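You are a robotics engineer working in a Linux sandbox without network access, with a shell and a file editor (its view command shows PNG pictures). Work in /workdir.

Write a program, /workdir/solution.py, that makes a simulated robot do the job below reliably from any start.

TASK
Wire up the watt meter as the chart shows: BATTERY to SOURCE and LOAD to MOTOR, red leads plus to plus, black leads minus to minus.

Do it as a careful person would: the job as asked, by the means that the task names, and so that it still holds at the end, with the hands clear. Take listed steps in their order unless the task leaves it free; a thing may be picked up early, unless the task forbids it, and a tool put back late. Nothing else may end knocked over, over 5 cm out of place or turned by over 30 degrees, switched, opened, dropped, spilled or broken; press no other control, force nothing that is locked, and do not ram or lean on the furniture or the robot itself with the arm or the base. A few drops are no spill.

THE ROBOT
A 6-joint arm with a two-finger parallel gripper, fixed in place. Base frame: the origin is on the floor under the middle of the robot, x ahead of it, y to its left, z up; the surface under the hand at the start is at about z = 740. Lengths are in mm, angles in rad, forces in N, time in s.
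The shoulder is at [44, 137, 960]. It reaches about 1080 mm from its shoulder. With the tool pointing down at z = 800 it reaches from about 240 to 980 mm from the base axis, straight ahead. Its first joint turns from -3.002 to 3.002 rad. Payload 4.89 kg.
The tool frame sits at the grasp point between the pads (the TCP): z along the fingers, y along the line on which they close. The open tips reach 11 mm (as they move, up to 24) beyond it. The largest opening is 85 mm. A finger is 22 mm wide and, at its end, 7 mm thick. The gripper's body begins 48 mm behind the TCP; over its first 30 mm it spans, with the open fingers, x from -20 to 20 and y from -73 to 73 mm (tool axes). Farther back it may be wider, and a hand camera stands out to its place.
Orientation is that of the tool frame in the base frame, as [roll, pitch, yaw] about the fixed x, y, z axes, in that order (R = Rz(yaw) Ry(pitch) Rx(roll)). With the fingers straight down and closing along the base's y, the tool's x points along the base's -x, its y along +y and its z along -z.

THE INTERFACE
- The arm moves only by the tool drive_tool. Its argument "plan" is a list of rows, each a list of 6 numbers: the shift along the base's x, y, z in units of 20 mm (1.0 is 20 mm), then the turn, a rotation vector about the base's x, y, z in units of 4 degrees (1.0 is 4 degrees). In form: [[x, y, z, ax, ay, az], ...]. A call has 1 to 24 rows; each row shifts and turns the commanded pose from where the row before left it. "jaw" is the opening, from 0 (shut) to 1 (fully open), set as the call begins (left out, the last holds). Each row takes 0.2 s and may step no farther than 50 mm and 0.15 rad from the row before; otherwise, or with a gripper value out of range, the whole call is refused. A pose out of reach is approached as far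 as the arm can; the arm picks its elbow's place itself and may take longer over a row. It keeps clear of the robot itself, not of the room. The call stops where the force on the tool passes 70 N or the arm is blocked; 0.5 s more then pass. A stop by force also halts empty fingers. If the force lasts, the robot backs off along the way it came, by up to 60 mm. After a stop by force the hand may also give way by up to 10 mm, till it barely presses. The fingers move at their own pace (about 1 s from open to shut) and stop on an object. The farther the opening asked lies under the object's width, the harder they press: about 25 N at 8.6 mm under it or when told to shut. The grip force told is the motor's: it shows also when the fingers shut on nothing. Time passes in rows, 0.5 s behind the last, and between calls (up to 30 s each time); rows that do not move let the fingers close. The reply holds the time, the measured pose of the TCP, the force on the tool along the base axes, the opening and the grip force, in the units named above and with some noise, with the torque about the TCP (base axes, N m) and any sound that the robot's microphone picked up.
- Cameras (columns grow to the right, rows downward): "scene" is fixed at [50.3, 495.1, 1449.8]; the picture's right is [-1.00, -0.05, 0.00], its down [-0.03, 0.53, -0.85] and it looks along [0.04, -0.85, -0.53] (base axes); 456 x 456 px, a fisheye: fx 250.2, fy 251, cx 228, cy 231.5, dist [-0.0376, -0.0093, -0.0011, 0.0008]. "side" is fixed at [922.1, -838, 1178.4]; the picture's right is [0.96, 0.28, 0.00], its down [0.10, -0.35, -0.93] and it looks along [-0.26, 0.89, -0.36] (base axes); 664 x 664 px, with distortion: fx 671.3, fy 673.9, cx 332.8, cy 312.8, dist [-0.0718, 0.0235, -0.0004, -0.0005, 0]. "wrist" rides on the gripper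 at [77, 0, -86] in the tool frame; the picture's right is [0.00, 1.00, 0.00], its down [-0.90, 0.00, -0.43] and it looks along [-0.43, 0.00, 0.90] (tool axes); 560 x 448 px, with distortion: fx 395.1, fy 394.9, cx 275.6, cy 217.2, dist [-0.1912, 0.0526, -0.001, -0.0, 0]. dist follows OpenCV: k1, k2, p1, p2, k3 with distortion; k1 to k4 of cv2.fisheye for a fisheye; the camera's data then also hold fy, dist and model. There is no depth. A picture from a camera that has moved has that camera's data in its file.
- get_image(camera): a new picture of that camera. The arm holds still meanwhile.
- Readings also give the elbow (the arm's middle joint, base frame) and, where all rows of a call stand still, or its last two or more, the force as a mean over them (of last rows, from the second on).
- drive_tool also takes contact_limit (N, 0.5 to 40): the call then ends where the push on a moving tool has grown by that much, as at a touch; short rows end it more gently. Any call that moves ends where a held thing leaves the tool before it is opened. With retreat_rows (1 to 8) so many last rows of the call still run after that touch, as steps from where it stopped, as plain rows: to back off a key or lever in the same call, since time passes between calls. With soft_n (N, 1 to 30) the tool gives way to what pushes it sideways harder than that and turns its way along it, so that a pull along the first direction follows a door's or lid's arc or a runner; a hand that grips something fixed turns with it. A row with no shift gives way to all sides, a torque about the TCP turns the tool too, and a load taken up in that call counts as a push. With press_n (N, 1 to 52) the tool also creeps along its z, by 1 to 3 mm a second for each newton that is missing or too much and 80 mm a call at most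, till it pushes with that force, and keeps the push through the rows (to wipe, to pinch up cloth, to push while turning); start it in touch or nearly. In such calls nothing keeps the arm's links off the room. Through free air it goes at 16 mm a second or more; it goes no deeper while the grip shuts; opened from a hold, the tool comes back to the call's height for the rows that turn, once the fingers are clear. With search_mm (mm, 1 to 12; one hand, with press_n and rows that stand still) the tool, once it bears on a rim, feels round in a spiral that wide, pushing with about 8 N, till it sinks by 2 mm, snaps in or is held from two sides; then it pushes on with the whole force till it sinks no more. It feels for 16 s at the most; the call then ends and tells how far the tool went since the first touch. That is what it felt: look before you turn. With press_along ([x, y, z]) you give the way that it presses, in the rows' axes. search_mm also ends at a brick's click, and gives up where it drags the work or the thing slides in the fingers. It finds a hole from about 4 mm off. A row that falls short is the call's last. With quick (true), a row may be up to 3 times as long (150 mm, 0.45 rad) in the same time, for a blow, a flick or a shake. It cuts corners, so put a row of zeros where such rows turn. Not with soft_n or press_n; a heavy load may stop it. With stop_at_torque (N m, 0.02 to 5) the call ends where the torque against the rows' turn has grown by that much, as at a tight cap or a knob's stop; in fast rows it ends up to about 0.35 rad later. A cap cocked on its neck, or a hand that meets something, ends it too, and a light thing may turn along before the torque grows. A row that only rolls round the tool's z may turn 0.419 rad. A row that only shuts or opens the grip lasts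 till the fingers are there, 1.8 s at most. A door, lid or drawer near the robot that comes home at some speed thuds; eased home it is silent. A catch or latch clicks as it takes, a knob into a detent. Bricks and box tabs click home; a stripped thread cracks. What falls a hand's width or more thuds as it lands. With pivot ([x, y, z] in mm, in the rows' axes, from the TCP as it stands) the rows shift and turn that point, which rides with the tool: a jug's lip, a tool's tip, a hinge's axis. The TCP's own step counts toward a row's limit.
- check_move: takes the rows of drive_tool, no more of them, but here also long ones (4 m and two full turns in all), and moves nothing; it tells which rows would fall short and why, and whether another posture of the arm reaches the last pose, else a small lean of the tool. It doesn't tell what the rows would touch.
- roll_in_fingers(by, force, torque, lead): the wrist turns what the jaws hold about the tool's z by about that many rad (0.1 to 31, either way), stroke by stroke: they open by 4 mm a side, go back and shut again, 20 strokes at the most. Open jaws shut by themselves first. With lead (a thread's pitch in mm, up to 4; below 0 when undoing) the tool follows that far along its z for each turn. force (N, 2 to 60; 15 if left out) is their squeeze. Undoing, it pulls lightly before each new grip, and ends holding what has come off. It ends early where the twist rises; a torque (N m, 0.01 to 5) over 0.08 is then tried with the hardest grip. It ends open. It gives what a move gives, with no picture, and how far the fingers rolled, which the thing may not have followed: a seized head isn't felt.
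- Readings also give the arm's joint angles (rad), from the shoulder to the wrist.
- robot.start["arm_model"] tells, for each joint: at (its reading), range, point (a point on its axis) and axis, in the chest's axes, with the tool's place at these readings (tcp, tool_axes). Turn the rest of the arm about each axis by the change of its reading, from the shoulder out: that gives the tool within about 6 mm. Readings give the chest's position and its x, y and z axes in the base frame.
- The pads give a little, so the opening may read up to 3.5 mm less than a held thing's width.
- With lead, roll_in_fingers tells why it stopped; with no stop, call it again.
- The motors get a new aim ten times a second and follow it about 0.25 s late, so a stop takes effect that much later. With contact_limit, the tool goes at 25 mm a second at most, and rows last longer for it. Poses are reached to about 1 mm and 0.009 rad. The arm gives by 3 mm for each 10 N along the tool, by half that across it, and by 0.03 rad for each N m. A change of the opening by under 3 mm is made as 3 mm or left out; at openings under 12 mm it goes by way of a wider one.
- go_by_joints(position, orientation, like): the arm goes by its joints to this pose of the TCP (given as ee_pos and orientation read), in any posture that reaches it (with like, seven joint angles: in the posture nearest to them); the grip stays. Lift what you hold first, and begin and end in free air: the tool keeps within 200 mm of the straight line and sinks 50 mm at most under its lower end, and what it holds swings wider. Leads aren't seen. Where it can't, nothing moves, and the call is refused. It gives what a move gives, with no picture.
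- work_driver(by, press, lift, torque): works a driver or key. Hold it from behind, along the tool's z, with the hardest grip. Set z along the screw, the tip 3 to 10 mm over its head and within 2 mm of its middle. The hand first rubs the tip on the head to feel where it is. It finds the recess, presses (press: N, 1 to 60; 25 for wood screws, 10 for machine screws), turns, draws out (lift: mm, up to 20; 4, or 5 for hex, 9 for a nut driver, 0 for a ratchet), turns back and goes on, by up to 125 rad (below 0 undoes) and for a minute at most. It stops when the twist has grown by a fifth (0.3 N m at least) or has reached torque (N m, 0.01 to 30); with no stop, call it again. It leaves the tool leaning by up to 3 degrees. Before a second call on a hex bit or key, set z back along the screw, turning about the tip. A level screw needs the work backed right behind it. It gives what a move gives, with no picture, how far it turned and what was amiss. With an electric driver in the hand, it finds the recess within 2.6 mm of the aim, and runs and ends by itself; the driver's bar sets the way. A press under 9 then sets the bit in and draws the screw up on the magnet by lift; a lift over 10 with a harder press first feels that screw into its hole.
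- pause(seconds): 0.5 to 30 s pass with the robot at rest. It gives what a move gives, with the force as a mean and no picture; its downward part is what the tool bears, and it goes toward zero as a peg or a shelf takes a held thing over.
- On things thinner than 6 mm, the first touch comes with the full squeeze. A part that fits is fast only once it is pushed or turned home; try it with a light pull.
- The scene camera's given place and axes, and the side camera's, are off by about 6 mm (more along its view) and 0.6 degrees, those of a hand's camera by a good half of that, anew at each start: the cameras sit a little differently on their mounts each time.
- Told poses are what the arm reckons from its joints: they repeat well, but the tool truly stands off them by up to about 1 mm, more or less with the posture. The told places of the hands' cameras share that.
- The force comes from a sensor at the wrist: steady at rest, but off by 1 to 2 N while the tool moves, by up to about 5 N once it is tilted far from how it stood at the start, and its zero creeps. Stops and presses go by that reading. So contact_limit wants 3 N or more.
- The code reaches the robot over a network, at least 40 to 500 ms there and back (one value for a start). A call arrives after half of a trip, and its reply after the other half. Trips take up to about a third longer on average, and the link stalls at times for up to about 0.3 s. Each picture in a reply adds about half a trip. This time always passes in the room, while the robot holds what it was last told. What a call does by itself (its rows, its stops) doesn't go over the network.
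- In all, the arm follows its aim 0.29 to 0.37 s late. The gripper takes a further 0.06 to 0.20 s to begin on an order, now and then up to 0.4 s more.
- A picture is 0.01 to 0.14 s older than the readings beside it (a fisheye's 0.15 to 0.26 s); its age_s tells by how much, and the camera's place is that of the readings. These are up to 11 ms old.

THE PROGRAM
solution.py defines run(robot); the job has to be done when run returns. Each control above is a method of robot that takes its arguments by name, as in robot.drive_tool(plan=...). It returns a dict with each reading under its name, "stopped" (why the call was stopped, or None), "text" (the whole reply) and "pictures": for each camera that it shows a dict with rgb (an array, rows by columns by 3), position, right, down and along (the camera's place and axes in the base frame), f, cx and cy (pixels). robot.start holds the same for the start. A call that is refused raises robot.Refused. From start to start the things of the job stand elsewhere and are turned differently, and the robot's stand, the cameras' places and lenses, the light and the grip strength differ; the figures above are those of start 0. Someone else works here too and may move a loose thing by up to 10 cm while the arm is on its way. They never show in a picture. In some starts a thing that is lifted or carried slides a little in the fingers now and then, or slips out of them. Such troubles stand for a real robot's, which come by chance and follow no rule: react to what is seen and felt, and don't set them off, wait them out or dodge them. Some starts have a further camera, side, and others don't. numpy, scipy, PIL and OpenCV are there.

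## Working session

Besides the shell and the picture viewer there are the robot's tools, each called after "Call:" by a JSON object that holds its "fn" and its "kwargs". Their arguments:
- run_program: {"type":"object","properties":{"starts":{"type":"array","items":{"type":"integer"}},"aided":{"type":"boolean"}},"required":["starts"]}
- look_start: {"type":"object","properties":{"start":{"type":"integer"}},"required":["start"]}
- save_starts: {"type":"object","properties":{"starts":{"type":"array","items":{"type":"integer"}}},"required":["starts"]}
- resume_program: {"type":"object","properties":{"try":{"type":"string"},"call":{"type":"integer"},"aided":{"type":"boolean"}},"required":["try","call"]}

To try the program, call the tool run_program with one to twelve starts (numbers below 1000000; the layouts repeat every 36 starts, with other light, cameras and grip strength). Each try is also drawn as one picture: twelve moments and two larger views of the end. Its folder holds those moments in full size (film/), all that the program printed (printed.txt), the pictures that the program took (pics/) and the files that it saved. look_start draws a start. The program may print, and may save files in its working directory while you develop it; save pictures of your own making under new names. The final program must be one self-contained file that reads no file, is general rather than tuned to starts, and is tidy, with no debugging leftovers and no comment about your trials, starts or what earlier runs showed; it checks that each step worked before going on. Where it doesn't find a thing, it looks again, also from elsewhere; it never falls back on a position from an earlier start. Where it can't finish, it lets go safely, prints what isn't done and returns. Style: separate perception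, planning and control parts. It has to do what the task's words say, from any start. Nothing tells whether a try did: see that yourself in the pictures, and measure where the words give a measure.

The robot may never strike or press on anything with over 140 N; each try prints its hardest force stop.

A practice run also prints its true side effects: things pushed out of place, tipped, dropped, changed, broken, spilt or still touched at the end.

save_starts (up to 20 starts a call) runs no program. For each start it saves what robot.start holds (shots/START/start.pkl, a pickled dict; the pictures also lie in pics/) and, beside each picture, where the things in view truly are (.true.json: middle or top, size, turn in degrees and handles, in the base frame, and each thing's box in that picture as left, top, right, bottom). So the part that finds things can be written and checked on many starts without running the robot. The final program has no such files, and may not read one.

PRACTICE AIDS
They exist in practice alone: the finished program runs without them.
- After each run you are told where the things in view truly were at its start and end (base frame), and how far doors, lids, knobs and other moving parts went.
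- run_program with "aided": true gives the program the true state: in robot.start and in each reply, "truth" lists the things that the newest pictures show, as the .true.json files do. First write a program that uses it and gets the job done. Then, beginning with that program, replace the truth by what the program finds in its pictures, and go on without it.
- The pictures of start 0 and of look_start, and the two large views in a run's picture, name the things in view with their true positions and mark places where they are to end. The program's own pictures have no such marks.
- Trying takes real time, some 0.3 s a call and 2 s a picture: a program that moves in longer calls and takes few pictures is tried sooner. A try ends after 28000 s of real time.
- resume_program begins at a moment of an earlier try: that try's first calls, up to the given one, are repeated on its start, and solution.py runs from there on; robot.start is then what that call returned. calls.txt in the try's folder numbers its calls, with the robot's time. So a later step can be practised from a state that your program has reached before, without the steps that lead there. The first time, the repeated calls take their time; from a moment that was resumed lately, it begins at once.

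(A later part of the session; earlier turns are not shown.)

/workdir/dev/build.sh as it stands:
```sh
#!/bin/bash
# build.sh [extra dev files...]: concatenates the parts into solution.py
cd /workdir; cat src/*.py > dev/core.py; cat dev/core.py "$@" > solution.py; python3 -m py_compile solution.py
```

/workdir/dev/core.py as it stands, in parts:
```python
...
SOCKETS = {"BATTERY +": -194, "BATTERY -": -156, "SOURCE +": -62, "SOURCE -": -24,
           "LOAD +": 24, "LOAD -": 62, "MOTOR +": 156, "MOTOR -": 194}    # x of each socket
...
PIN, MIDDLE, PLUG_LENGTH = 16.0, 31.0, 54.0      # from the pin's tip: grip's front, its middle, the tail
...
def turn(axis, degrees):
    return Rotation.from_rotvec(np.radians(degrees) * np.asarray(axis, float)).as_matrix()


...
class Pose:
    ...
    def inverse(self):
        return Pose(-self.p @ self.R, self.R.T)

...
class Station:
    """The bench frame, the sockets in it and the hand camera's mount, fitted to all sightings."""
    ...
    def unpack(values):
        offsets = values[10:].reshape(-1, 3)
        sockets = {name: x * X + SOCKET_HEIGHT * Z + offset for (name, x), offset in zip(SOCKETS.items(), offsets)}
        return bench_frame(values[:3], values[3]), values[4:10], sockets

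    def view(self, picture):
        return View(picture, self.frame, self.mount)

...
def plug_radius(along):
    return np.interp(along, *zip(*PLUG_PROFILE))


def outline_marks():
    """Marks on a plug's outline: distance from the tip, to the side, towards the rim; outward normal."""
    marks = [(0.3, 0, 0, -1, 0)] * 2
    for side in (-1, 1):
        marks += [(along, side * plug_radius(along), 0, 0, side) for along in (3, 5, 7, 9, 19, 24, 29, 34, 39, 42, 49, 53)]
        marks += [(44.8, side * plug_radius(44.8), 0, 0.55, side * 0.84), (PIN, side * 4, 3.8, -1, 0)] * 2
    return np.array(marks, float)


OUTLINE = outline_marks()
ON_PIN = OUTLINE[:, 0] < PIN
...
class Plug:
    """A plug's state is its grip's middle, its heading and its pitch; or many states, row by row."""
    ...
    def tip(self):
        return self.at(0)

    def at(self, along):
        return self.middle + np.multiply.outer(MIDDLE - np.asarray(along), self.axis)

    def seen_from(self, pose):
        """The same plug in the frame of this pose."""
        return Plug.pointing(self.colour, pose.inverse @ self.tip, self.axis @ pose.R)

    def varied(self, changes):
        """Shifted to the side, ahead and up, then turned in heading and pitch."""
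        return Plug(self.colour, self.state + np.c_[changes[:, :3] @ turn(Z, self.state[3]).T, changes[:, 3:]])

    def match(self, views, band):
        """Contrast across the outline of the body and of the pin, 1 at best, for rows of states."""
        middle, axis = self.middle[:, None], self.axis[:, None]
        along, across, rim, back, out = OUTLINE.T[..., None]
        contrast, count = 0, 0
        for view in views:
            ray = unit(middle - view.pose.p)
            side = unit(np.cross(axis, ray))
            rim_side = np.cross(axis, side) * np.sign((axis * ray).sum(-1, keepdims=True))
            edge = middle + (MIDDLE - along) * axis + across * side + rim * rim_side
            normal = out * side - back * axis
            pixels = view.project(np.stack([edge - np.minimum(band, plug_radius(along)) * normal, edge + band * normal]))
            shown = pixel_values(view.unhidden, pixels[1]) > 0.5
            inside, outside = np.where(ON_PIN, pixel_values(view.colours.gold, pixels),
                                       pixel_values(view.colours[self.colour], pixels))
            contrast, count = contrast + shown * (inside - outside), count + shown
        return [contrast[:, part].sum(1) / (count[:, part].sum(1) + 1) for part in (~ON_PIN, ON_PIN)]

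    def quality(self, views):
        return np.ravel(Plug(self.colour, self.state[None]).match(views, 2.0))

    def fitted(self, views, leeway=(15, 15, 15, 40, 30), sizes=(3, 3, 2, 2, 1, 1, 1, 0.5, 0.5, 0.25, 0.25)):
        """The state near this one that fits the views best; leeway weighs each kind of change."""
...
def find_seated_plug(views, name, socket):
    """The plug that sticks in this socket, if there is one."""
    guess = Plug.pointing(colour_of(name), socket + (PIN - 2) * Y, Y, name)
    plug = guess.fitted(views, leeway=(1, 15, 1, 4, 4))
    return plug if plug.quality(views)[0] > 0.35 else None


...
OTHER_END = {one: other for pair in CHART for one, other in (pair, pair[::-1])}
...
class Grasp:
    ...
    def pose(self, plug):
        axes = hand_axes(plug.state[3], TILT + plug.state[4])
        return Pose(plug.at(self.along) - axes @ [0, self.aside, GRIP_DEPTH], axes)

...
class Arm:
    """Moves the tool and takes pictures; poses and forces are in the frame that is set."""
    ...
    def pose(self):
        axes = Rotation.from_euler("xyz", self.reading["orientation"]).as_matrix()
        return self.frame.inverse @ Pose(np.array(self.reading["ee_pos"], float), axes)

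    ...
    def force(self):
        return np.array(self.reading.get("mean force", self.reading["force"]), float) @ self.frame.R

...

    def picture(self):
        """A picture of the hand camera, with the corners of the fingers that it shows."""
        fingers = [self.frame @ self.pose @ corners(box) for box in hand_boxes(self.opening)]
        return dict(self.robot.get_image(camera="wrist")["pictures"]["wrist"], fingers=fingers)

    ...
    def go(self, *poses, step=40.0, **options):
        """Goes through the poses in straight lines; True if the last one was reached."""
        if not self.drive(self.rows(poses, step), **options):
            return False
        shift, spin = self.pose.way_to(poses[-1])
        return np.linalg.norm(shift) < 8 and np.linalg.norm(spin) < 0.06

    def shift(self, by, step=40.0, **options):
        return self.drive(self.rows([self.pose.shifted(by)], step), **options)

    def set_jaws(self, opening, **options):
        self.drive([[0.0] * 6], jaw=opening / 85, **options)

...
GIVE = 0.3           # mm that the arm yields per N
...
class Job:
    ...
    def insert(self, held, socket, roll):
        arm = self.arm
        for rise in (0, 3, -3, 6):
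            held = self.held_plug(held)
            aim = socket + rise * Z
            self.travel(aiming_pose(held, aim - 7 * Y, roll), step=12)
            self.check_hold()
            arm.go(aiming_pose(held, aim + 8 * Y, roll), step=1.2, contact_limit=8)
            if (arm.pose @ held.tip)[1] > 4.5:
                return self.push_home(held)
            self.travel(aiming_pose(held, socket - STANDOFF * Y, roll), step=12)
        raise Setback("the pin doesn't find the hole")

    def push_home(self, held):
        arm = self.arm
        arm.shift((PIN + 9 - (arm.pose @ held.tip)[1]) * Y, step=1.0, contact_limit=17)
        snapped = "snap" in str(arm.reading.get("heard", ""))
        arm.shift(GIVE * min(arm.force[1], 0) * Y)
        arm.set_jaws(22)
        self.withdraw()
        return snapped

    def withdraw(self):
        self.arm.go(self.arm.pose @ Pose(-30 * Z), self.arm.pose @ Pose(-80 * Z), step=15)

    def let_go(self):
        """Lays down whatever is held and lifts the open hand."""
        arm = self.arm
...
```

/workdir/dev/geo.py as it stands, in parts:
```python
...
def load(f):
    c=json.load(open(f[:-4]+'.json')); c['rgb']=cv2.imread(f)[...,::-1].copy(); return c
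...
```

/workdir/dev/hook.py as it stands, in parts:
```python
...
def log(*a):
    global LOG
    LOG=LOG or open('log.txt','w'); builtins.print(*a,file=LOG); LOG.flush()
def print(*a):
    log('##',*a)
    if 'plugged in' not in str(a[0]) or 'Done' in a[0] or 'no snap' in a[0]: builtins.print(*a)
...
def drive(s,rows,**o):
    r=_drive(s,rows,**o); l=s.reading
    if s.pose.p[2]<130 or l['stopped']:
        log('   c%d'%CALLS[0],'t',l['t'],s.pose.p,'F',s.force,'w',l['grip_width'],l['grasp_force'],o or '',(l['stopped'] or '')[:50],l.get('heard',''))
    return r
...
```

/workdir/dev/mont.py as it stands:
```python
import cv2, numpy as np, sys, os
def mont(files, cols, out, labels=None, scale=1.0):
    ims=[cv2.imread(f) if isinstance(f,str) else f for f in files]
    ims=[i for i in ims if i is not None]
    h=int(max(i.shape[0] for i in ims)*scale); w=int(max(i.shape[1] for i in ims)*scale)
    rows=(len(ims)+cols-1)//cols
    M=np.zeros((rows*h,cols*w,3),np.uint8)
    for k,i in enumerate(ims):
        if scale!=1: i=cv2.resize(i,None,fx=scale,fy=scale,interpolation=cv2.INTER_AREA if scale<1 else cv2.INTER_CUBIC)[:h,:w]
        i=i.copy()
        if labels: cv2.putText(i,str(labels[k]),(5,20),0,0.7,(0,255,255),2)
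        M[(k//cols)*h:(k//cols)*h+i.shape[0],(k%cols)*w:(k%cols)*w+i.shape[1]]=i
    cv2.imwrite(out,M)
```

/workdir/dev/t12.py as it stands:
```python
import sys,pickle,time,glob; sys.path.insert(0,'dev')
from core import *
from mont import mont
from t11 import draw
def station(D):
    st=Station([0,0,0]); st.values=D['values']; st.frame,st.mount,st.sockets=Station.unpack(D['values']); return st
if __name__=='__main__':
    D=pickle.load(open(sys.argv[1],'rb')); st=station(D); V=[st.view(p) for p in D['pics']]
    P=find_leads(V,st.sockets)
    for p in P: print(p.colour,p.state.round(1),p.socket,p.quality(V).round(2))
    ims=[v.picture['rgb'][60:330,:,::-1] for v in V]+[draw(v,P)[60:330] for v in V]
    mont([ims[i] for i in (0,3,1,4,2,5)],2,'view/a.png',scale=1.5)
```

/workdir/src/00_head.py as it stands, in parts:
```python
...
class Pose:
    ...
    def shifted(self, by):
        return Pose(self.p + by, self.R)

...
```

View /workdir/view/a.png

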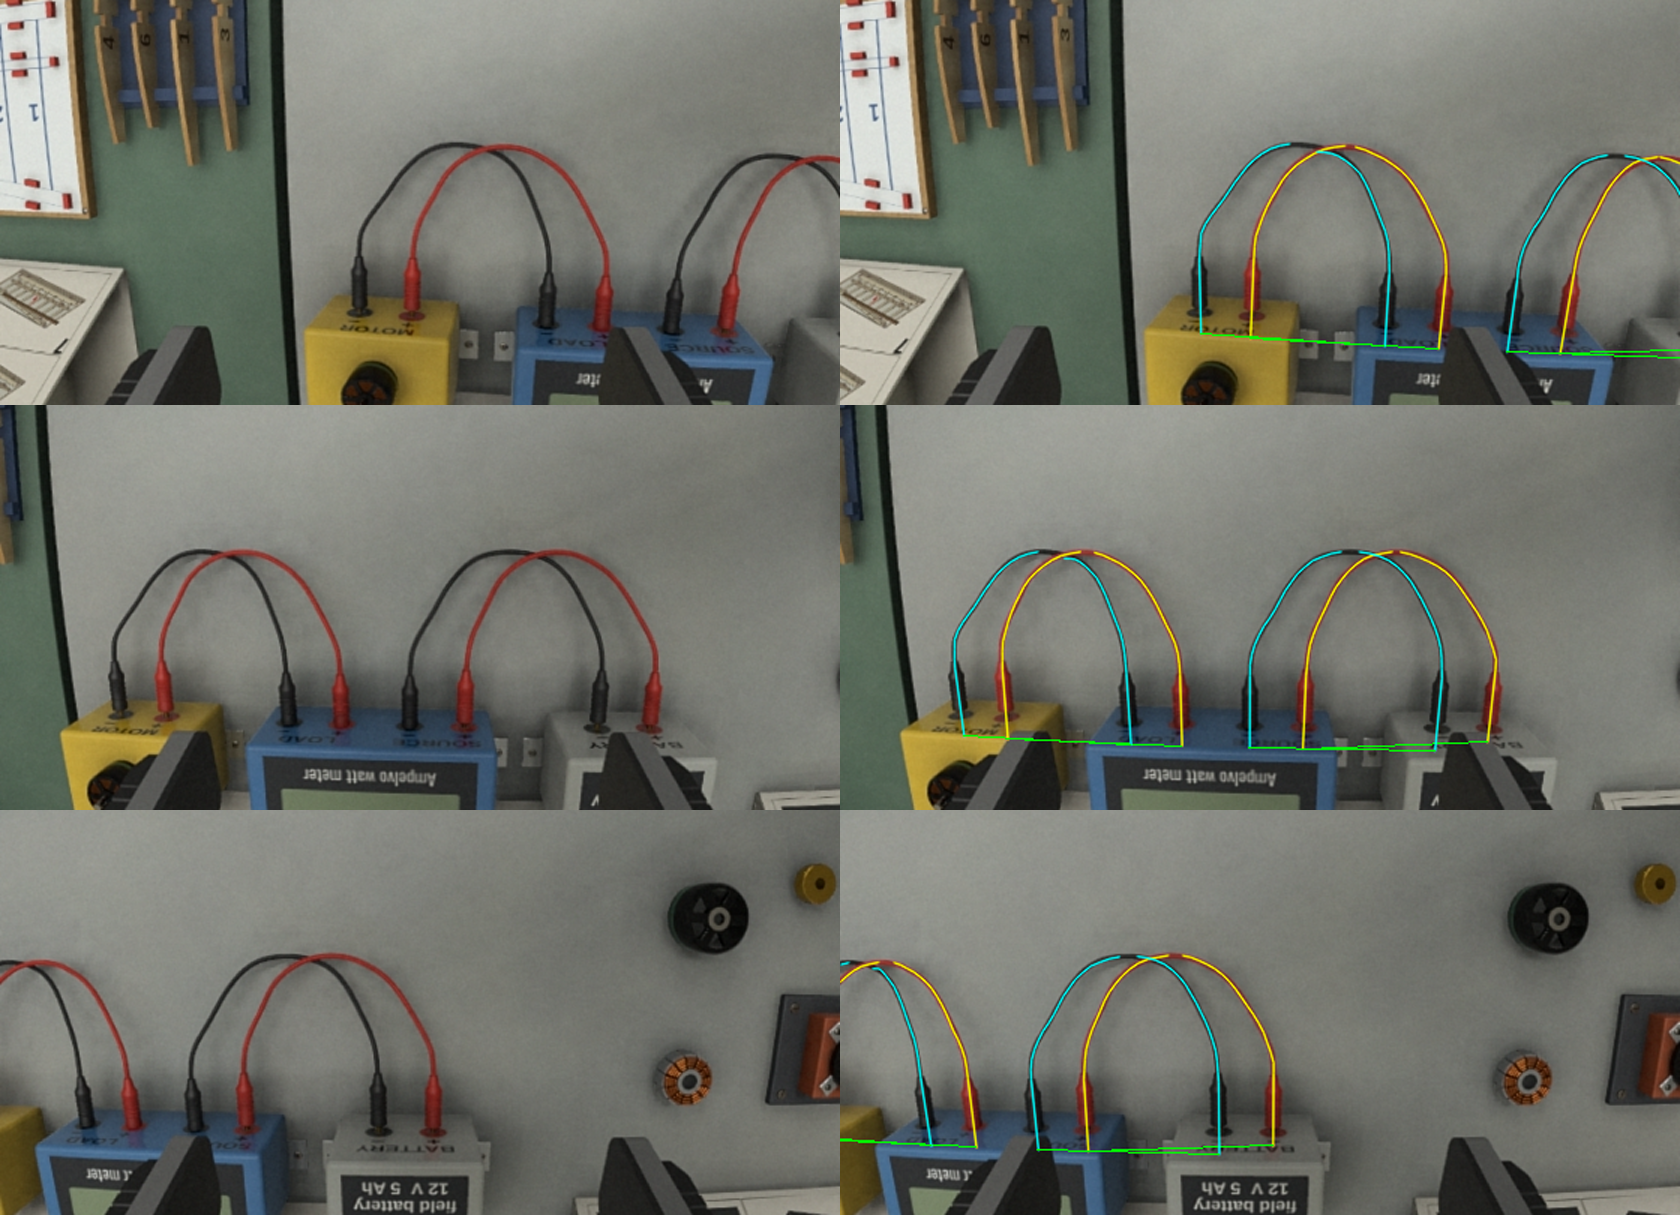

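```bash
cd /workdir && python3 - <<'E'
s=open('src/30_plugs.py').read()
s=s.replace('''        marks += [(44.8, side * plug_radius(44.8), 0, 0.55, side * 0.84), (PIN, side * 4, 3.8, -1, 0)] * 2
''','''        marks += [(along, side * plug_radius(along), 0, 0.55, side * 0.84) for along in (43.8, 44.8, 45.8)]
        marks += [(PIN, side * 4, 3.8, -1, 0)] * 2
''')
s=s.replace('''        return [contrast[:, part].sum(1) / (count[:, part].sum(1) + 1) for part in (~ON_PIN, ON_PIN)]''','''        body = OUTLINE[:, 0] > 27 if self.socket else ~ON_PIN
        return [contrast[:, part].sum(1) / (count[:, part].sum(1) + 1) for part in (body, ON_PIN)]''')
s=s.replace("Plug(self.colour, self.state + np.c_[changes[:, :3] @ turn(Z, self.state[3]).T, changes[:, 3:]])","Plug(self.colour, self.state + np.c_[changes[:, :3] @ turn(Z, self.state[3]).T, changes[:, 3:]], self.socket)")
s=s.replace("Plug(self.colour, self.state[None]).match","Plug(self.colour, self.state[None], self.socket).match")
open('src/30_plugs.py','w').write(s)
s=open('src/35_cables.py').read()
s=s.replace("leeway=(1, 15, 1, 4, 4)","leeway=(1, 40, 1, 4, 4)")
open('src/35_cables.py','w').write(s)
s=open('src/60_job.py').read()
a=s.index('    def push_home'); b=s.index('    def withdraw')
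s=s[:a]+'''    def push_home(self, held):
        """Pushes on bit by bit until the plug snaps in, slides in the fingers or meets too much force."""
        arm = self.arm
        snapped = False
        while not snapped and -arm.force[1] < 36 and (arm.pose @ held.tip)[1] < PIN + 2:
            if not arm.shift(2 * Y, step=1.1):
                break
            snapped = arm.heard("snap")
        arm.shift(GIVE * min(arm.force[1], 0) * Y)
        arm.set_jaws(22)
        self.withdraw()
        return snapped

'''+s[b:]
s=s.replace("step=1.2, contact_limit=8)\n            if (arm.pose @ held.tip)[1] > 4.5:","step=1.2, contact_limit=12)\n            if (arm.pose @ held.tip)[1] > 2.5:")
open('src/60_job.py','w').write(s)
s=open('src/50_arm.py').read()
s=s.replace('''    def picture(self):''','''    def heard(self, sound):
        return sound in str(self.reading.get("heard", ""))

    def picture(self):''')
open('src/50_arm.py','w').write(s)
s=open('dev/hook.py').read()
s=s.replace("(l['stopped'] or '')[:50]","(l['stopped'] or '').replace('the force on the tool','F')[:90]")
open('dev/hook.py','w').write(s)
E
dev/build.sh dev/hook.py; cat > dev/t13.py <<'E'
import sys,pickle,time,glob; sys.path.insert(0,'dev')
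from core import *
from t12 import station
np.set_printoptions(suppress=True,precision=1,linewidth=200)
for d in sys.argv[1:]:
  for f in sorted(glob.glob(d+'/s*.pkl'))[1::2]:
    D=pickle.load(open(f,'rb')); st=station(D); V=[st.view(p) for p in D['pics']]
    T=np.array([st.frame.inverse@t['centre'] for t in D['truth'] if 'plug' in t['name']])
    o=[]
    for n,s in st.sockets.items():
        p=find_seated_plug(V,n,s)
        if p: o.append('%s %.1f/%.1f q%.2f'%(n[0]+n[-1],p.tip[1],T[np.linalg.norm(T-p.at(27),axis=1).argmin()][1]+28,p.quality(V)[0]))
    print(f[-7:],*o,sep=' | ')
  for f in sorted(glob.glob(d+'/h*.pkl')):
    D=pickle.load(open(f,'rb')); st=station(D); v=st.view(D['pic']); pose=Pose(*D['pose']); e=Plug(*D['exp']).seen_from(pose.inverse)
    p=e.fitted([v],leeway=(6,6,1.5,4,20))
    T=np.array([st.frame.inverse@t['centre'] for t in D['truth'] if 'plug' in t['name']]); t=T[np.linalg.norm(T-p.at(28),axis=1).argmin()]
    print(f[-7:],'exp',e.at(28)-t,'fit',p.at(28)-t,p.state[3:],p.quality([v]))
E
python3 dev/t13.py runs/010_start5
```

```text
s02.pkl | B- 10.7/10.4 q0.80
s04.pkl | B- 10.7/10.4 q0.77 | S+ 10.8/11.9 q0.98 | S- 16.5/16.1 q0.78
s06.pkl | B+ 10.2/11.8 q0.97 | B- 10.7/10.4 q0.79 | S+ 10.8/11.9 q0.98 | S- 16.5/16.1 q0.77
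s08.pkl | B+ 10.2/11.8 q0.97 | B- 10.7/10.4 q0.78 | S+ 10.8/11.9 q0.98 | S- 16.8/16.1 q0.77 | L- 16.5/16.1 q0.80 | M- 11.5/11.2 q0.77
s10.pkl | B+ 10.7/11.8 q0.97 | B- 10.7/10.4 q0.78 | S+ 10.8/11.9 q0.98 | S- 16.5/16.1 q0.79 | L+ 15.3/16.1 q0.98 | L- 16.3/16.1 q0.78 | M+ 9.2/10.5 q0.97 | M- 11.5/11.2 q0.76
h01.pkl exp [-0.4 -0.1  0.1] fit [ 0.3  0.4 -0.3] [0.7 1.8] [0.8 0.9]
h02.pkl exp [-0.3 -0.5 -0.2] fit [ 0.2  0.3 -1. ] [0.3 0.1] [0.8 0.9]
h03.pkl exp [ 0.3 -0.2  0.5] fit [ 0.5 -0.2  0.3] [0.9 1.1] [0.9 0.9]
h04.pkl exp [ 0.  -0.9 -0.2] fit [ 0.5 -1.1 -0.4] [0.8 0.8] [0.9 0.9]
h05.pkl exp [-0.7  0.2  1.5] fit [-0.2 -1.3  1.2] [0.  0.1] [0.9 0.9]
h06.pkl exp [ 0.5 -1.6  0.9] fit [ 0.5 -1.6  0.4] [-0.1  0.6] [0.9 0.9]
h07.pkl exp [-0.2 -1.5  0.8] fit [-0.2 -1.   0.8] [-0.1 -1. ] [0.9 0.9]
h08.pkl exp [-0.2 -1.2  0.9] fit [-0.2 -1.7  1.4] [0.5 0.6] [0.9 0.9]
h09.pkl exp [ 0.1 -0.5 -0.2] fit [ 0.8  0.3 -0.9] [0.5 1.4] [0.8 0.9]
h10.pkl exp [-0.4 -0.6 -0.1] fit [ 0.  -1.1  0.3] [0.9 1.4] [0.8 0.9]
h11.pkl exp [-0.3 -0.3  0.1] fit [-0.1 -0.8  0.2] [-0.1  2.1] [0.9 0.9]
h12.pkl exp [-0.3 -1.5 -0.4] fit [ 0.2 -0.5 -0.1] [0.2 0.2] [0.9 0.9]
```

```bash
cd /workdir && cat > dev/ev.py <<'E'
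import sys,pickle,glob,re; sys.path.insert(0,'dev')
from core import *
from t12 import station
for d in sorted(glob.glob('runs/%s_*'%sys.argv[1]),key=lambda d:int(d.split('start')[1])):
    L=open(d+'/log.txt').read().split('\n'); fs=sorted(glob.glob(d+'/s[0-9]*.pkl')); res='?'
    if fs:
        D=pickle.load(open(fs[-1],'rb')); st=station(D)
        if D['truth']:
            T=[st.frame.inverse@t['centre'] for t in D['truth'] if 'plug' in t['name']]
            n=[min(SOCKETS,key=lambda k:abs(SOCKETS[k]-t[0])) if t[2]>30 and t[1]>-30 else None for t in T]
            ok=len(T)==8 and all(n[i] and OTHER_END[n[i]]==n[i+1] for i in range(0,8,2))
            res=('PAIRS OK' if ok else 'BAD')+' depth %.1f..%.1f'%(min(t[1] for t in T)+28,max(t[1] for t in T)+28)
    F=[-float(m.group(1)) for l in L for m in [re.search(r'F \[ *[-\d.]+ +([-\d.]+) ',l)] if m]
    snapF=[]
    for i,l in enumerate(L):
        if l.rstrip().endswith('snap'): snapF.append(-float(re.search(r'F \[ *[-\d.]+ +([-\d.]+) ',L[i-1]).group(1)))
    g=[float(m.group(1)) for l in L for m in [re.search(r' w 1[12]\.\d ([\d.]+)',l)] if m]
    rooms=[float(re.search(r'room ([-\d.]+)',l).group(1)) for l in L if l.startswith('STEP') and 'room' in l]
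    print(d[5:],res,'| steps',len(rooms),'minroom',min(rooms,default=0),'covered',sum('covered True' in l for l in L),'| grip %.0f'%np.median(g or [0]),'presnap',[round(f) for f in snapF],'maxF',max(F,default=0),'| short',sum(1 for l in L if l.startswith('SURVEY') and (' 8 plugs' not in l or 'unpaired 0' not in l)))
    for l in L:
        if l.startswith('##') and not l.endswith('plugged in') and 'Done' not in l: print('      ',l[:150])
E
```

```text
(no output)
```

Call:
{"fn": "run_program", "kwargs": {"starts": [0,20,24,28], "aided": true}}

```text
start 0: the program ran to its end; ended at 471 s after 263 calls; force stops 0; side effects: none; picture: runs/011_start0/film.png
truly, at the start (base frame, mm): red test lead middle [606.0, 17.0, 743.0]; red banana plug middle [635.0, 99.0, 746.0], turned -40.0 degrees; red banana plug middle [681.0, 56.0, 746.0], turned -43.0 degrees; black test lead middle [652.0, -122.0, 749.0]; black banana plug middle [713.0, -74.0, 747.0], turned 144.0 degrees; black banana plug middle [721.0, -98.0, 747.0], turned 92.0 degrees; red test lead middle [733.0, -172.0, 743.0]; red banana plug middle [801.0, -119.0, 746.0], turned -74.0 degrees; red banana plug middle [818.0, -179.0, 746.0], turned -74.0 degrees; black test lead middle [872.0, -286.0, 743.0]; black banana plug middle [890.0, -202.0, 746.0], turned -33.0 degrees; black banana plug middle [942.0, -235.0, 746.0], turned -33.0 degrees; copper stator middle [541.0, 223.0, 751.0], turned -45.0 degrees; large motor bell middle [453.0, 141.0, 756.0], turned -45.0 degrees; brass nut middle [368.0, 184.0, 747.0], turned -45.0 degrees; leaflet middle [586.0, 459.0, 873.0], turned -45.0 degrees
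truly, at the end (base frame, mm): red test lead middle [687.0, 3.0, 769.0]; red banana plug middle [692.0, 103.0, 778.0], turned -44.0 degrees; red banana plug middle [785.0, 10.0, 778.0], turned -45.0 degrees; black test lead middle [716.0, -23.0, 782.0]; black banana plug middle [718.0, 76.0, 778.0], turned 135.0 degrees; black banana plug middle [811.0, -18.0, 778.0], turned -46.0 degrees; red test lead middle [839.0, -148.0, 768.0]; red banana plug middle [846.0, -51.0, 778.0], turned -45.0 degrees; red banana plug middle [939.0, -144.0, 778.0], turned -45.0 degrees; black test lead middle [873.0, -178.0, 781.0]; black banana plug middle [871.0, -79.0, 778.0], turned -45.0 degrees; black banana plug middle [966.0, -171.0, 778.0], turned -45.0 degrees; large motor bell middle [453.0, 141.0, 756.0], turned -45.0 degrees; copper stator middle [541.0, 223.0, 751.0], turned -45.0 degrees; wiring chart middle [957.0, 95.0, 873.0], turned -45.0 degrees; brass nut middle [368.0, 184.0, 747.0], turned -45.0 degrees
MOTOR +: the fingers don't hold the plug alone
MOTOR +: a pose is out of reach
Done: all four leads are plugged in as the chart shows.

start 20: the program ran to its end; ended at 419 s after 249 calls; force stops 0; side effects: none; picture: runs/011_start20/film.png
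truly, at the start (base frame, mm): red test lead middle [633.0, -50.0, 743.0]; red banana plug middle [687.0, 17.0, 746.0], turned -60.0 degrees; red banana plug middle [718.0, -36.0, 746.0], turned -60.0 degrees; black test lead middle [790.0, -178.0, 743.0]; black banana plug middle [828.0, -100.0, 746.0], turned -47.0 degrees; black banana plug middle [870.0, -146.0, 746.0], turned -47.0 degrees; red test lead middle [801.0, -214.0, 744.0]; red banana plug middle [836.0, -135.0, 746.0], turned -44.0 degrees; red banana plug middle [879.0, -179.0, 746.0], turned -45.0 degrees; black test lead middle [932.0, -325.0, 743.0]; black banana plug middle [923.0, -239.0, 746.0], turned -15.0 degrees; black banana plug middle [983.0, -255.0, 746.0], turned -14.0 degrees; leaflet middle [621.0, 423.0, 873.0], turned -45.0 degrees; copper stator middle [576.0, 187.0, 751.0], turned -45.0 degrees; large motor bell middle [488.0, 106.0, 756.0], turned -45.0 degrees; burnt stator middle [339.0, 226.0, 751.0], turned -45.0 degrees
truly, at the end (base frame, mm): red test lead middle [721.0, -29.0, 768.0]; red banana plug middle [727.0, 68.0, 778.0], turned -45.0 degrees; red banana plug middle [820.0, -26.0, 778.0], turned -45.0 degrees; black test lead middle [747.0, -57.0, 768.0]; black banana plug middle [754.0, 41.0, 778.0], turned -45.0 degrees; black banana plug middle [846.0, -53.0, 778.0], turned -45.0 degrees; red test lead middle [876.0, -184.0, 765.0]; red banana plug middle [880.0, -87.0, 778.0], turned -46.0 degrees; red banana plug middle [974.0, -180.0, 778.0], turned -45.0 degrees; black test lead middle [901.0, -211.0, 769.0]; black banana plug middle [908.0, -113.0, 778.0], turned -45.0 degrees; black banana plug middle [1001.0, -207.0, 778.0], turned -45.0 degrees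; large motor bell middle [488.0, 106.0, 756.0], turned -45.0 degrees; copper stator middle [576.0, 187.0, 751.0], turned -45.0 degrees; wiring chart middle [993.0, 59.0, 873.0], turned -45.0 degrees; brass nut middle [403.0, 148.0, 747.0], turned -45.0 degrees
Done: all four leads are plugged in as the chart shows.

start 24: the program ran to its end; ended at 315 s after 230 calls; force stops 0; side effects: none; picture: runs/011_start24/film.png
truly, at the start (base frame, mm): red test lead middle [406.0, 336.0, 743.0]; red banana plug middle [356.0, 406.0, 746.0], turned 14.0 degrees; red banana plug middle [416.0, 421.0, 746.0], turned 14.0 degrees; black test lead middle [583.0, 323.0, 743.0]; black banana plug middle [556.0, 405.0, 746.0], turned -3.0 degrees; black banana plug middle [618.0, 402.0, 746.0], turned -3.0 degrees; red test lead middle [706.0, 348.0, 743.0]; red banana plug middle [670.0, 426.0, 746.0], turned 3.0 degrees; red banana plug middle [732.0, 429.0, 746.0], turned 3.0 degrees; black test lead middle [734.0, 274.0, 744.0]; black banana plug middle [722.0, 360.0, 746.0], turned -13.0 degrees; black banana plug middle [783.0, 345.0, 746.0], turned -14.0 degrees; large motor bell middle [170.0, 320.0, 756.0], turned 0.0 degrees; copper stator middle [175.0, 440.0, 751.0], turned 0.0 degrees; brass nut middle [80.0, 290.0, 747.0], turned 0.0 degrees; leaflet middle [40.0, 639.0, 873.0], turned 0.0 degrees
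truly, at the end (base frame, mm): red test lead middle [434.0, 388.0, 768.0]; red banana plug middle [366.0, 461.0, 778.0], turned 0.0 degrees; red banana plug middle [498.0, 462.0, 778.0], turned 0.0 degrees; black test lead middle [469.0, 388.0, 770.0]; black banana plug middle [404.0, 462.0, 778.0], turned 0.0 degrees; black banana plug middle [536.0, 462.0, 778.0], turned 0.0 degrees; red test lead middle [652.0, 389.0, 765.0]; red banana plug middle [584.0, 461.0, 778.0], turned 0.0 degrees; red banana plug middle [716.0, 462.0, 778.0], turned 0.0 degrees; black test lead middle [689.0, 388.0, 768.0]; black banana plug middle [622.0, 462.0, 778.0], turned 0.0 degrees; black banana plug middle [754.0, 462.0, 778.0], turned 0.0 degrees; wing rib middle [859.0, 287.0, 758.0], turned 0.0 degrees; wiring chart middle [559.0, 647.0, 873.0], turned 0.0 degrees; wing rib middle [893.0, 293.0, 758.0], turned 0.0 degrees; rib holder middle [910.0, 275.0, 746.0], turned 0.0 degrees
Done: all four leads are plugged in as the chart shows.

start 28: the program ran to its end; ended at 441 s after 307 calls; force stops 0; side effects: none; picture: runs/011_start28/film.png
truly, at the start (base frame, mm): red test lead middle [719.0, -158.0, 743.0]; red banana plug middle [754.0, -80.0, 746.0], turned -46.0 degrees; red banana plug middle [797.0, -124.0, 746.0], turned -46.0 degrees; black test lead middle [716.0, -251.0, 744.0]; black banana plug middle [736.0, -167.0, 746.0], turned -35.0 degrees; black banana plug middle [787.0, -202.0, 746.0], turned -35.0 degrees; red test lead middle [764.0, -267.0, 743.0]; red banana plug middle [837.0, -221.0, 746.0], turned -80.0 degrees; red banana plug middle [848.0, -282.0, 746.0], turned -80.0 degrees; black test lead middle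 [847.0, -365.0, 743.0]; black banana plug middle [908.0, -304.0, 746.0], turned -66.0 degrees; black banana plug middle [933.0, -361.0, 746.0], turned -66.0 degrees; burnt stator middle [339.0, 156.0, 751.0], turned -45.0 degrees; brass nut middle [403.0, 78.0, 747.0], turned -45.0 degrees; large motor bell middle [488.0, 35.0, 756.0], turned -45.0 degrees; leaflet middle [621.0, 353.0, 873.0], turned -45.0 degrees
truly, at the end (base frame, mm): red test lead middle [724.0, -102.0, 765.0]; red banana plug middle [727.0, -3.0, 778.0], turned -45.0 degrees; red banana plug middle [820.0, -96.0, 778.0], turned -45.0 degrees; black test lead middle [747.0, -128.0, 768.0]; black banana plug middle [754.0, -30.0, 778.0], turned -45.0 degrees; black banana plug middle [847.0, -123.0, 778.0], turned -45.0 degrees; red test lead middle [876.0, -247.0, 760.0]; red banana plug middle [881.0, -157.0, 778.0], turned -45.0 degrees; red banana plug middle [974.0, -250.0, 778.0], turned -45.0 degrees; black test lead middle [909.0, -284.0, 768.0]; black banana plug middle [907.0, -185.0, 778.0], turned -45.0 degrees; black banana plug middle [1001.0, -277.0, 778.0], turned -45.0 degrees; large motor bell middle [488.0, 35.0, 756.0], turned -45.0 degrees; copper stator middle [576.0, 117.0, 751.0], turned -45.0 degrees; wiring chart middle [993.0, -12.0, 873.0], turned -45.0 degrees; brass nut middle [403.0, 78.0, 747.0], turned -45.0 degrees
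MOTOR +: something lies under the fingers
MOTOR +: the fingers don't hold the plug alone
MOTOR +: a pose is out of reach
MOTOR +: the fingers don't hold the plug alone
Done: all four leads are plugged in as the chart shows.
```

```bash
cd /workdir; python3 dev/ev.py 011
```

```text
011_start0 PAIRS OK depth 15.8..18.3 | steps 10 minroom -13.3 covered 2 | grip 25 presnap [15, 17, 20, 24, 14, 13, 12, 21] maxF 23.9 | short 1
       ## MOTOR +: the fingers don't hold the plug alone
       ## MOTOR +: a pose is out of reach
011_start20 PAIRS OK depth 16.3..17.7 | steps 8 minroom 0.2 covered 2 | grip 44 presnap [33, 12, 35, 12, 32, 14, 31, 16] maxF 35.3 | short 0
011_start24 PAIRS OK depth 16.1..17.2 | steps 8 minroom -3.7 covered 0 | grip 39 presnap [16, 11, 13, 14, 23, 24, 16, 12] maxF 23.8 | short 4
011_start28 PAIRS OK depth 14.7..16.5 | steps 12 minroom -20.3 covered 4 | grip 26 presnap [17, 26, 14, 23, 14, 9, 16, 28] maxF 28.3 | short 0
       ## MOTOR +: something lies under the fingers
       ## MOTOR +: the fingers don't hold the plug alone
       ## MOTOR +: a pose is out of reach
       ## MOTOR +: the fingers don't hold the plug alone
```

```bash
cd /workdir && grep -A22 "^STEP" runs/011_start20/log.txt | grep -vE "jaw|contact_limit': 3" | head -64 | cut -c1-150; for s in 0 20 24 28; do echo $s; grep -E "^##" runs/011_start$s/log.txt | grep plugged | cut -c4-14 | tr '\n' ' '; echo; done; python3 dev/t13.py runs/011_start20 | grep ^h
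```

```text
STEP b[ -4.  -63.7   5.8  -2.8  -1.2] -> BATTERY - Grasp(along=33, opening=24, aside=0) cost 1.7 room 5.7 covered False
   c24 t 41.8 [ -4.2 -71.2  40.9] F [-0.1  0.8  1. ] w 24.1 0.0   
   c28 t 53.1 [-156.4  -93.9   58.5] F [0.3 0.4 0.7] w 11.9 43.9   
   held 1 tip [  0.4  37.2 -20.6] expected [ -0.   36.3 -20.7] angles [0.6 2.8]
   c30 t 56.6 [-155.7  -43.3   61.2] F [-0.1  0.4  0.1] w 11.9 44.1   
   c31 t 60.3 [-156.6  -29.6   59.9] F [-0.4 -5.7  0.6] w 11.9 43.6 {'contact_limit': 12}  
   c32 t 61.6 [-156.5  -26.4   59.7] F [ 0.4 -2.5  0.9] w 11.9 43.7   
   c33 t 63.0 [-156.4  -26.    59.9] F [ 0.1 -7.6  1.8] w 11.9 43.8   
   c34 t 64.4 [-156.7  -25.4   59.9] F [  0.5 -11.5   2. ] w 11.9 44.0   
   c35 t 65.8 [-156.7  -24.6   60. ] F [ -2.3 -16.6   3. ] w 11.9 43.7   
   c36 t 67.2 [-156.7  -24.2   60. ] F [ -2.2 -20.2   3.3] w 11.9 43.5   
   c37 t 68.5 [-156.8  -23.9   60.1] F [ -1.8 -24.4   3.4] w 11.9 43.8   
   c38 t 70.0 [-156.8  -23.7   60.2] F [ -2.3 -31.1   4.2] w 11.9 44.0   
   c39 t 71.4 [-156.6  -23.1   60.2] F [ -4.2 -32.8   4.3] w 11.9 43.4   
   c40 t 72.7 [-156.4  -18.5   59.7] F [ -2.1 -25.2   2.1] w 11.9 43.2   snap
   c41 t 74.0 [-156.6  -18.8   59.3] F [ 1.  -5.5  0.3] w 11.9 44.6   
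## BATTERY -: plugged in
SURVEY 2 call 49 cpu 1.5 8 plugs; seated [('B-', 16.3, 0.66)] unpaired 0
STEP b[ 27.4 -92.2   4.5 -66.8   0.6] -> SOURCE - Grasp(along=33, opening=24, aside=0) cost -8.0 room 16.9 covered False
   c53 t 94.9 [ 19.2 -94.9  42.5] F [ 0.1 -0.2  0.5] w 23.5 0.1   
   c57 t 105.8 [-24.2 -94.4  58.8] F [-0.2  0.6  0.3] w 11.6 43.4   
   held 2 tip [  1.   36.2 -21.4] expected [ -0.   36.2 -21. ] angles [0.  0.7]
   c59 t 108.5 [-25.2 -42.6  59.2] F [0.4 0.5 0.2] w 11.6 43.7   
   c60 t 112.0 [-24.8 -30.   59.9] F [ 0.1 -6.3 -1.8] w 11.6 43.8 {'contact_limit': 12}  
   c61 t 113.4 [-24.6 -26.7  59.6] F [-1.  -4.  -1.8] w 11.6 44.0   
   c62 t 114.8 [-24.5 -26.1  59.6] F [-1.3 -6.2 -1.2] w 11.6 44.2   
   c63 t 116.2 [-24.7 -25.1  59.6] F [-0.9 -9.5 -1. ] w 11.6 43.7   
   c64 t 117.7 [-24.5 -24.1  59.5] F [ -3.  -11.9  -0.8] w 11.6 44.2   
   c65 t 119.1 [-24.5 -21.1  59.4] F [-1.3 -8.1 -1. ] w 11.6 44.0   snap
   c66 t 120.3 [-24.5 -21.   59.4] F [ 0.3 -3.7 -3.7] w 11.6 44.0   
## SOURCE -: plugged in
SURVEY 3 call 74 cpu 1.6 8 plugs; seated [('B-', 16.0, 0.68), ('S-', 15.5, 0.73)] unpaired 0
STEP r[ 81.5 -79.5   5.2 -35.4  -1.2] -> MOTOR + Grasp(along=33, opening=24, aside=0) cost 2.9 room 37.5 covered False
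   c78 t 140.8 [ 76.5 -85.2  41.1] F [0.1 0.1 0.7] w 24.1 0.1   
   c82 t 150.6 [156.8 -95.   58.7] F [-0.4  0.8  0.9] w 11.6 43.5   
   held 3 tip [  0.7  35.4 -19.9] expected [ -0.   36.7 -21. ] angles [0.  2.4]
   c84 t 153.5 [154.7 -41.4  59.3] F [-0.6  0.6  0.3] w 11.6 43.9   
   c85 t 157.1 [155.6 -27.2  61.1] F [-0.4 -2.5  3.6] w 11.6 43.9 {'contact_limit': 12}  
   c86 t 158.5 [155.6 -26.5  60.9] F [-2.9 -7.   3.9] w 11.6 43.5   
   c87 t 159.9 [155.6 -26.4  61. ] F [ -3.2 -10.1   3.9] w 11.6 44.2   
   c88 t 161.2 [155.6 -26.3  61.1] F [ -4.6 -15.6   4.4] w 11.6 43.9   
   c89 t 162.6 [155.7 -26.1  61.2] F [ -6.  -21.1   5.3] w 11.6 43.7   
   c90 t 164.0 [155.7 -26.1  61.3] F [ -5.7 -24.5   5.5] w 11.6 43.7   
   c91 t 165.5 [156.  -26.   61.3] F [ -7.9 -30.7   5.5] w 11.6 43.4   
   c92 t 166.9 [156.1 -25.6  61.3] F [ -9.1 -35.3   5.3] w 11.6 44.2   
   c93 t 168.3 [155.8 -19.1  60.2] F [ -4.9 -22.8   3.6] w 11.6 43.4   snap
   c94 t 169.4 [155.6 -19.4  59.8] F [-0.2 -4.9  2.3] w 11.6 44.1   
## MOTOR +: plugged in
SURVEY 4 call 102 cpu 1.5 8 plugs; seated [('M+', 15.3, 0.96), ('B-', 16.3, 0.67), ('S-', 15.2, 0.7)] unpaired 0
STEP r[-57.2 -86.   12.2  83.4 -16.2] -> LOAD + Grasp(along=30, opening=24, aside=0) cost 1.4 room 0.2 covered False
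   c106 t 189.6 [-61.7 -85.2  47.4] F [-0.6  0.1  0.2] w 24.1 0.1   
   c110 t 200.6 [ 23.8 -91.9  57.1] F [0.4 0.2 0.5] w 11.6 44.1   
   held 4 tip [  0.5  34.2 -16.4] expected [ -0.   33.8 -18.5] angles [0.  4.5]
   c112 t 203.2 [ 23.3 -40.   56.1] F [0.1 0.1 0.2] w 11.6 43.8   
   c113 t 206.9 [ 23.3 -25.9  57.1] F [-1.4 -2.7  2.5] w 11.6 43.8 {'contact_limit': 12}  
   c114 t 208.2 [ 23.3 -25.3  57.2] F [-0.4 -5.8  2.5] w 11.6 44.2   
   c115 t 209.7 [ 23.3 -24.2  57.3] F [-1.8 -9.8  3.4] w 11.6 44.2   
   c116 t 211.1 [ 23.3 -23.5  57.4] F [ -1.5 -12.5   3.2] w 11.6 44.1   
   c117 t 212.5 [ 23.4 -20.   57.5] F [-2.5 -7.8  3.7] w 11.6 43.6   snap
   c118 t 213.7 [ 23.3 -20.   57.3] F [ 0.2 -1.1  2.4] w 11.6 44.3   
## LOAD +: plugged in
SURVEY 5 call 126 cpu 1.3 8 plugs; seated [('L+', 14.5, 0.98), ('M+', 15.8, 0.96), ('B-', 16.5, 0.67), ('S-', 15.5, 0.72)] unpaired 0
STEP r[-188.4  -79.6    5.5  -14.5   -2.5] -> BATTERY + Grasp(along=33, opening=24, aside=0) cost 4.4 room 12.3 covered False
   c131 t 231.9 [-189.8  -87.1   41.3] F [0.6 0.8 0.4] w 24.4 0.0   
0
SOURCE +: p BATTERY +:  LOAD -: plu MOTOR -: pl LOAD +: plu BATTERY -:  SOURCE -: p MOTOR +: pl Done: all f 
20
BATTERY -:  SOURCE -: p MOTOR +: pl LOAD +: plu BATTERY +:  SOURCE +: p LOAD -: plu MOTOR -: pl Done: all f 
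24
MOTOR +: pl LOAD +: plu SOURCE +: p BATTERY +:  MOTOR -: pl LOAD -: plu BATTERY -:  SOURCE -: p Done: all f 
28
SOURCE +: p BATTERY +:  LOAD -: plu MOTOR -: pl LOAD +: plu BATTERY -:  SOURCE -: p MOTOR +: pl Done: all f 
h01.pkl exp [ 0.7 -1.8 -0.4] fit [ 1.4 -0.8 -1.5] [0.9 2.6] [0.8 0.9]
h02.pkl exp [ 0.6 -1.7 -0.3] fit [ 1.6 -1.7 -1. ] [0.1 0.6] [0.8 0.9]
h03.pkl exp [ 0.6 -1.8  0.8] fit [ 1.3 -3.   0.7] [-0.2  2.7] [0.9 0.9]
h04.pkl exp [ 1.2 -3.7  0.5] fit [ 1.7 -3.2  0.5] [-0.2  4.6] [0.9 0.9]
h05.pkl exp [ 0.7 -1.2 -0.3] fit [ 1.4 -1.2 -1.1] [-0.3  2.7] [0.9 0.9]
h06.pkl exp [ 0.8 -1.1  0.3] fit [ 1.3 -1.4  0. ] [-0.3 -0.1] [0.8 0.9]
h07.pkl exp [ 0.2 -2.5 -0.9] fit [ 0.9 -1.  -1.5] [0.2 2. ] [0.8 0.9]
h08.pkl exp [ 0.9 -1.8  0. ] fit [ 1.6 -2.8 -0.2] [0.7 1.2] [0.8 0.9]
```

```bash
cd /workdir && cat > dev/x2.py <<'E'
import pickle
np.set_printoptions(suppress=True,precision=1,linewidth=220)
def run(robot):
    arm=Arm.__new__(Arm); arm.robot,arm.reading=robot,robot.start
    arm.frame=Station.unpack(np.array(VALUES))[0]
    P0=arm.pose; out=open('log.txt','w')
    print(P0.p,P0.R@Z*57.3,file=out)
    def trial(name,d=(0,0,0),dp=0,dh=0,null=0,**kw):
        tip=P0.p+[2.0,36.9,-20.5]; R=turn(Z,dh)@turn(X,dp)
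        arm.go(Pose(tip+d+R@(P0.p-tip),R@P0.R),step=3); f0=arm.force
        arm.shift(14*Y,step=1.2,contact_limit=12); s=[]
        for i in range(12):
            f=arm.force-f0; s.append('%.1f(%.0f %.0f %.0f)'%(arm.pose.p[1],*f))
            if arm.heard('snap') or -f[1]>34: break
            arm.shift(2*Y+null*f*(0.2,0,0.3),step=1.1,**kw)
        print(name,arm.heard('snap'),arm.pose.p,*s,file=out)
        arm.shift((P0.p[1]-arm.pose.p[1]-8)*Y,step=2); arm.go(P0,step=3)
    trial('plain'); trial('null',null=1); trial('soft',soft_n=1.5)
    trial('up1.5',(0,0,1.5)); trial('left1',(-1,0,0)); trial('right1',(1.2,0,0)); trial('pitch+2.5',dp=2.5); trial('pitch-2.5',dp=-2.5); trial('head+2',dh=2);trial('head-2',dh=-2); trial('plain')
E
python3 -c "
import pickle;print('VALUES=',pickle.load(open('runs/011_start20/s03.pkl','rb'))['values'].tolist())" > dev/vals.py; dev/build.sh dev/vals.py dev/x2.py; sed -n 82,86p runs/011_start20/calls.txt
```

```text
82 150.6 s drive_tool
83 151.0 s get_image
84 153.5 s drive_tool
85 157.1 s drive_tool
86 158.5 s drive_tool
```

Call:
{"fn": "resume_program", "kwargs": {"try": "011_start20", "call": 84}}

```text
start 20: the program ran to its end; ended at 372 s after 120 calls; force stops 0; side effects: meter red plugb is still touched; picture: runs/012_start20/film.png
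truly, at the start (base frame, mm): red test lead middle [633.0, -50.0, 743.0]; red banana plug middle [687.0, 17.0, 746.0], turned -60.0 degrees; red banana plug middle [718.0, -36.0, 746.0], turned -60.0 degrees; black test lead middle [790.0, -178.0, 743.0]; black banana plug middle [828.0, -100.0, 746.0], turned -47.0 degrees; black banana plug middle [870.0, -146.0, 746.0], turned -47.0 degrees; red test lead middle [801.0, -214.0, 744.0]; red banana plug middle [836.0, -135.0, 746.0], turned -44.0 degrees; red banana plug middle [879.0, -179.0, 746.0], turned -45.0 degrees; black test lead middle [932.0, -325.0, 743.0]; black banana plug middle [923.0, -239.0, 746.0], turned -15.0 degrees; black banana plug middle [983.0, -255.0, 746.0], turned -14.0 degrees; leaflet middle [621.0, 423.0, 873.0], turned -45.0 degrees; copper stator middle [576.0, 187.0, 751.0], turned -45.0 degrees; large motor bell middle [488.0, 106.0, 756.0], turned -45.0 degrees; burnt stator middle [339.0, 226.0, 751.0], turned -45.0 degrees
truly, at the end (base frame, mm): red test lead middle [633.0, -50.0, 743.0]; red banana plug middle [687.0, 17.0, 746.0], turned -60.0 degrees; red banana plug middle [718.0, -36.0, 746.0], turned -60.0 degrees; black test lead middle [752.0, -58.0, 760.0]; black banana plug middle [754.0, 41.0, 778.0], turned -45.0 degrees; black banana plug middle [846.0, -53.0, 778.0], turned -45.0 degrees; red test lead middle [850.0, -182.0, 758.0]; red banana plug middle [766.0, -79.0, 752.0], turned 51.0 degrees; red banana plug middle [958.0, -196.0, 778.0], turned -45.0 degrees; black test lead middle [932.0, -325.0, 743.0]; black banana plug middle [923.0, -239.0, 746.0], turned -15.0 degrees; black banana plug middle [983.0, -255.0, 746.0], turned -14.0 degrees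; wing rib middle [952.0, -404.0, 758.0], turned -45.0 degrees; wing rib middle [980.0, -424.0, 758.0], turned -45.0 degrees; rib holder middle [979.0, -449.0, 746.0], turned -45.0 degrees; wiring chart middle [993.0, 59.0, 873.0], turned -45.0 degrees
```

```bash
cd /workdir && cat runs/012*/log.txt
```

```text
[154.6 -41.   59.2] [ -0.    7.4 -56.8]
plain True [155.8 -18.8  60. ] -29.7(-0 -7 4) -26.5(0 -3 4) -26.4(-0 -8 4) -26.3(-3 -14 4) -26.1(-4 -20 4) -26.0(-6 -22 5) -25.9(-8 -28 6) -25.7(-9 -34 6) -22.3(-6 -27 1) -18.8(-5 -26 4)
null True [155.3 -19.1  59.6] -29.6(1 -7 1) -25.9(1 -3 -0) -25.4(-0 -6 1) -24.8(-0 -9 1) -24.0(-2 -12 0) -23.1(-2 -16 0) -19.1(0 -10 0)
soft True [155.7 -18.9  59.8] -29.4(1 -6 0) -25.9(2 -3 0) -25.2(1 -6 0) -24.5(0 -9 -0) -23.5(-0 -12 0) -23.0(-0 -16 1) -18.9(0 -12 1)
up1.5 True [155.3 -19.   59.7] -29.4(1 -5 -1) -26.4(3 -3 -1) -25.3(1 -6 0) -24.6(1 -8 0) -23.9(-1 -12 0) -22.8(-1 -15 0) -19.0(-0 -11 1)
left1 True [155.2 -18.8  59.8] -29.9(1 -5 -0) -26.4(4 -3 -1) -25.4(2 -5 0) -24.5(2 -8 0) -23.8(-0 -12 0) -22.9(-1 -15 2) -18.8(2 -11 1)
right1 True [155.5 -19.1  59.9] -29.7(-3 -6 1) -26.5(-2 -3 1) -25.7(-4 -5 1) -24.2(-4 -9 1) -23.5(-4 -11 1) -23.0(-5 -14 2) -19.1(-4 -11 1)
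pitch+2.5 True [155.6 -19.8  58.5] -30.9(1 -6 3) -28.1(2 -4 2) -26.7(2 -4 2) -26.1(0 -9 3) -25.5(-1 -11 2) -24.9(-0 -14 3) -23.9(-3 -18 3) -19.8(-3 -14 3)
pitch-2.5 True [155.6 -17.3  60.6] -29.1(2 -6 1) -25.7(1 -4 0) -24.7(2 -7 0) -24.6(2 -11 0) -24.5(-1 -17 1) -24.3(-2 -22 2) -24.0(-5 -25 1) -24.0(-7 -30 3) -23.9(-7 -34 3) -17.3(-4 -22 1)
head+2 True [156.3 -18.1  59.1] -29.6(2 -5 -2) -26.4(3 -3 -0) -25.0(2 -5 0) -24.7(2 -10 0) -24.5(-0 -12 2) -23.8(-0 -16 2) -22.6(-2 -20 2) -21.9(-2 -22 1) -18.1(-1 -19 2)
head-2 True [154.4 -18.7  59.2] -29.6(2 -4 -2) -27.0(3 -3 -2) -25.2(3 -4 -1) -24.8(2 -10 0) -24.4(-0 -13 0) -23.7(1 -15 0) -22.9(1 -19 0) -18.7(3 -11 -2)
plain True [155.2 -18.1  59. ] -28.9(-0 -6 1) -25.8(1 -3 1) -24.9(1 -5 1) -24.2(-0 -8 0) -23.5(-0 -10 1) -22.2(-2 -14 1) -18.1(1 -9 1)
```

```bash
cd /workdir && python3 - <<'E'
s=open('dev/x2.py').read()
a=s.index("    trial('plain'); trial('null'")
s=s[:a]+'''    trial('null',null=1); trial('null p-2.5',dp=-2.5,null=1); trial('null p-4',dp=-4,null=1); trial('null p+4',dp=4,null=1);trial('null low',(0,0,-1.5),null=1); trial('null high',(0,0,2),null=1);trial('null p+2 low',(0,0,-1.5),dp=2,null=1); trial('null h+4',dh=4,null=1); trial('null h-4',dh=-4,null=1)
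    # shove from behind
    arm.shift(14*Y,step=1.2); arm.set_jaws(20); print('open',arm.pose.p,file=out)
    P=arm.pose; arm.go(P.shifted([0,-36,0]),P.shifted([0,-36,-8]),step=6); arm.set_jaws(8); print('set',arm.pose.p,arm.opening,arm.force,file=out)
    for i in range(20):
        arm.shift(2*Y,step=1.1); print(arm.pose.p,arm.force,arm.opening,arm.heard('snap'),file=out)
        if arm.heard('snap') or arm.force[1]<-30: break
    arm.picture(); arm.shift(-10*Y,step=3); arm.set_jaws(20); arm.shift(60*Z)
'''
open('dev/x2.py','w').write(s)
E
dev/build.sh dev/vals.py dev/x2.py
```

```text
(no output)
```

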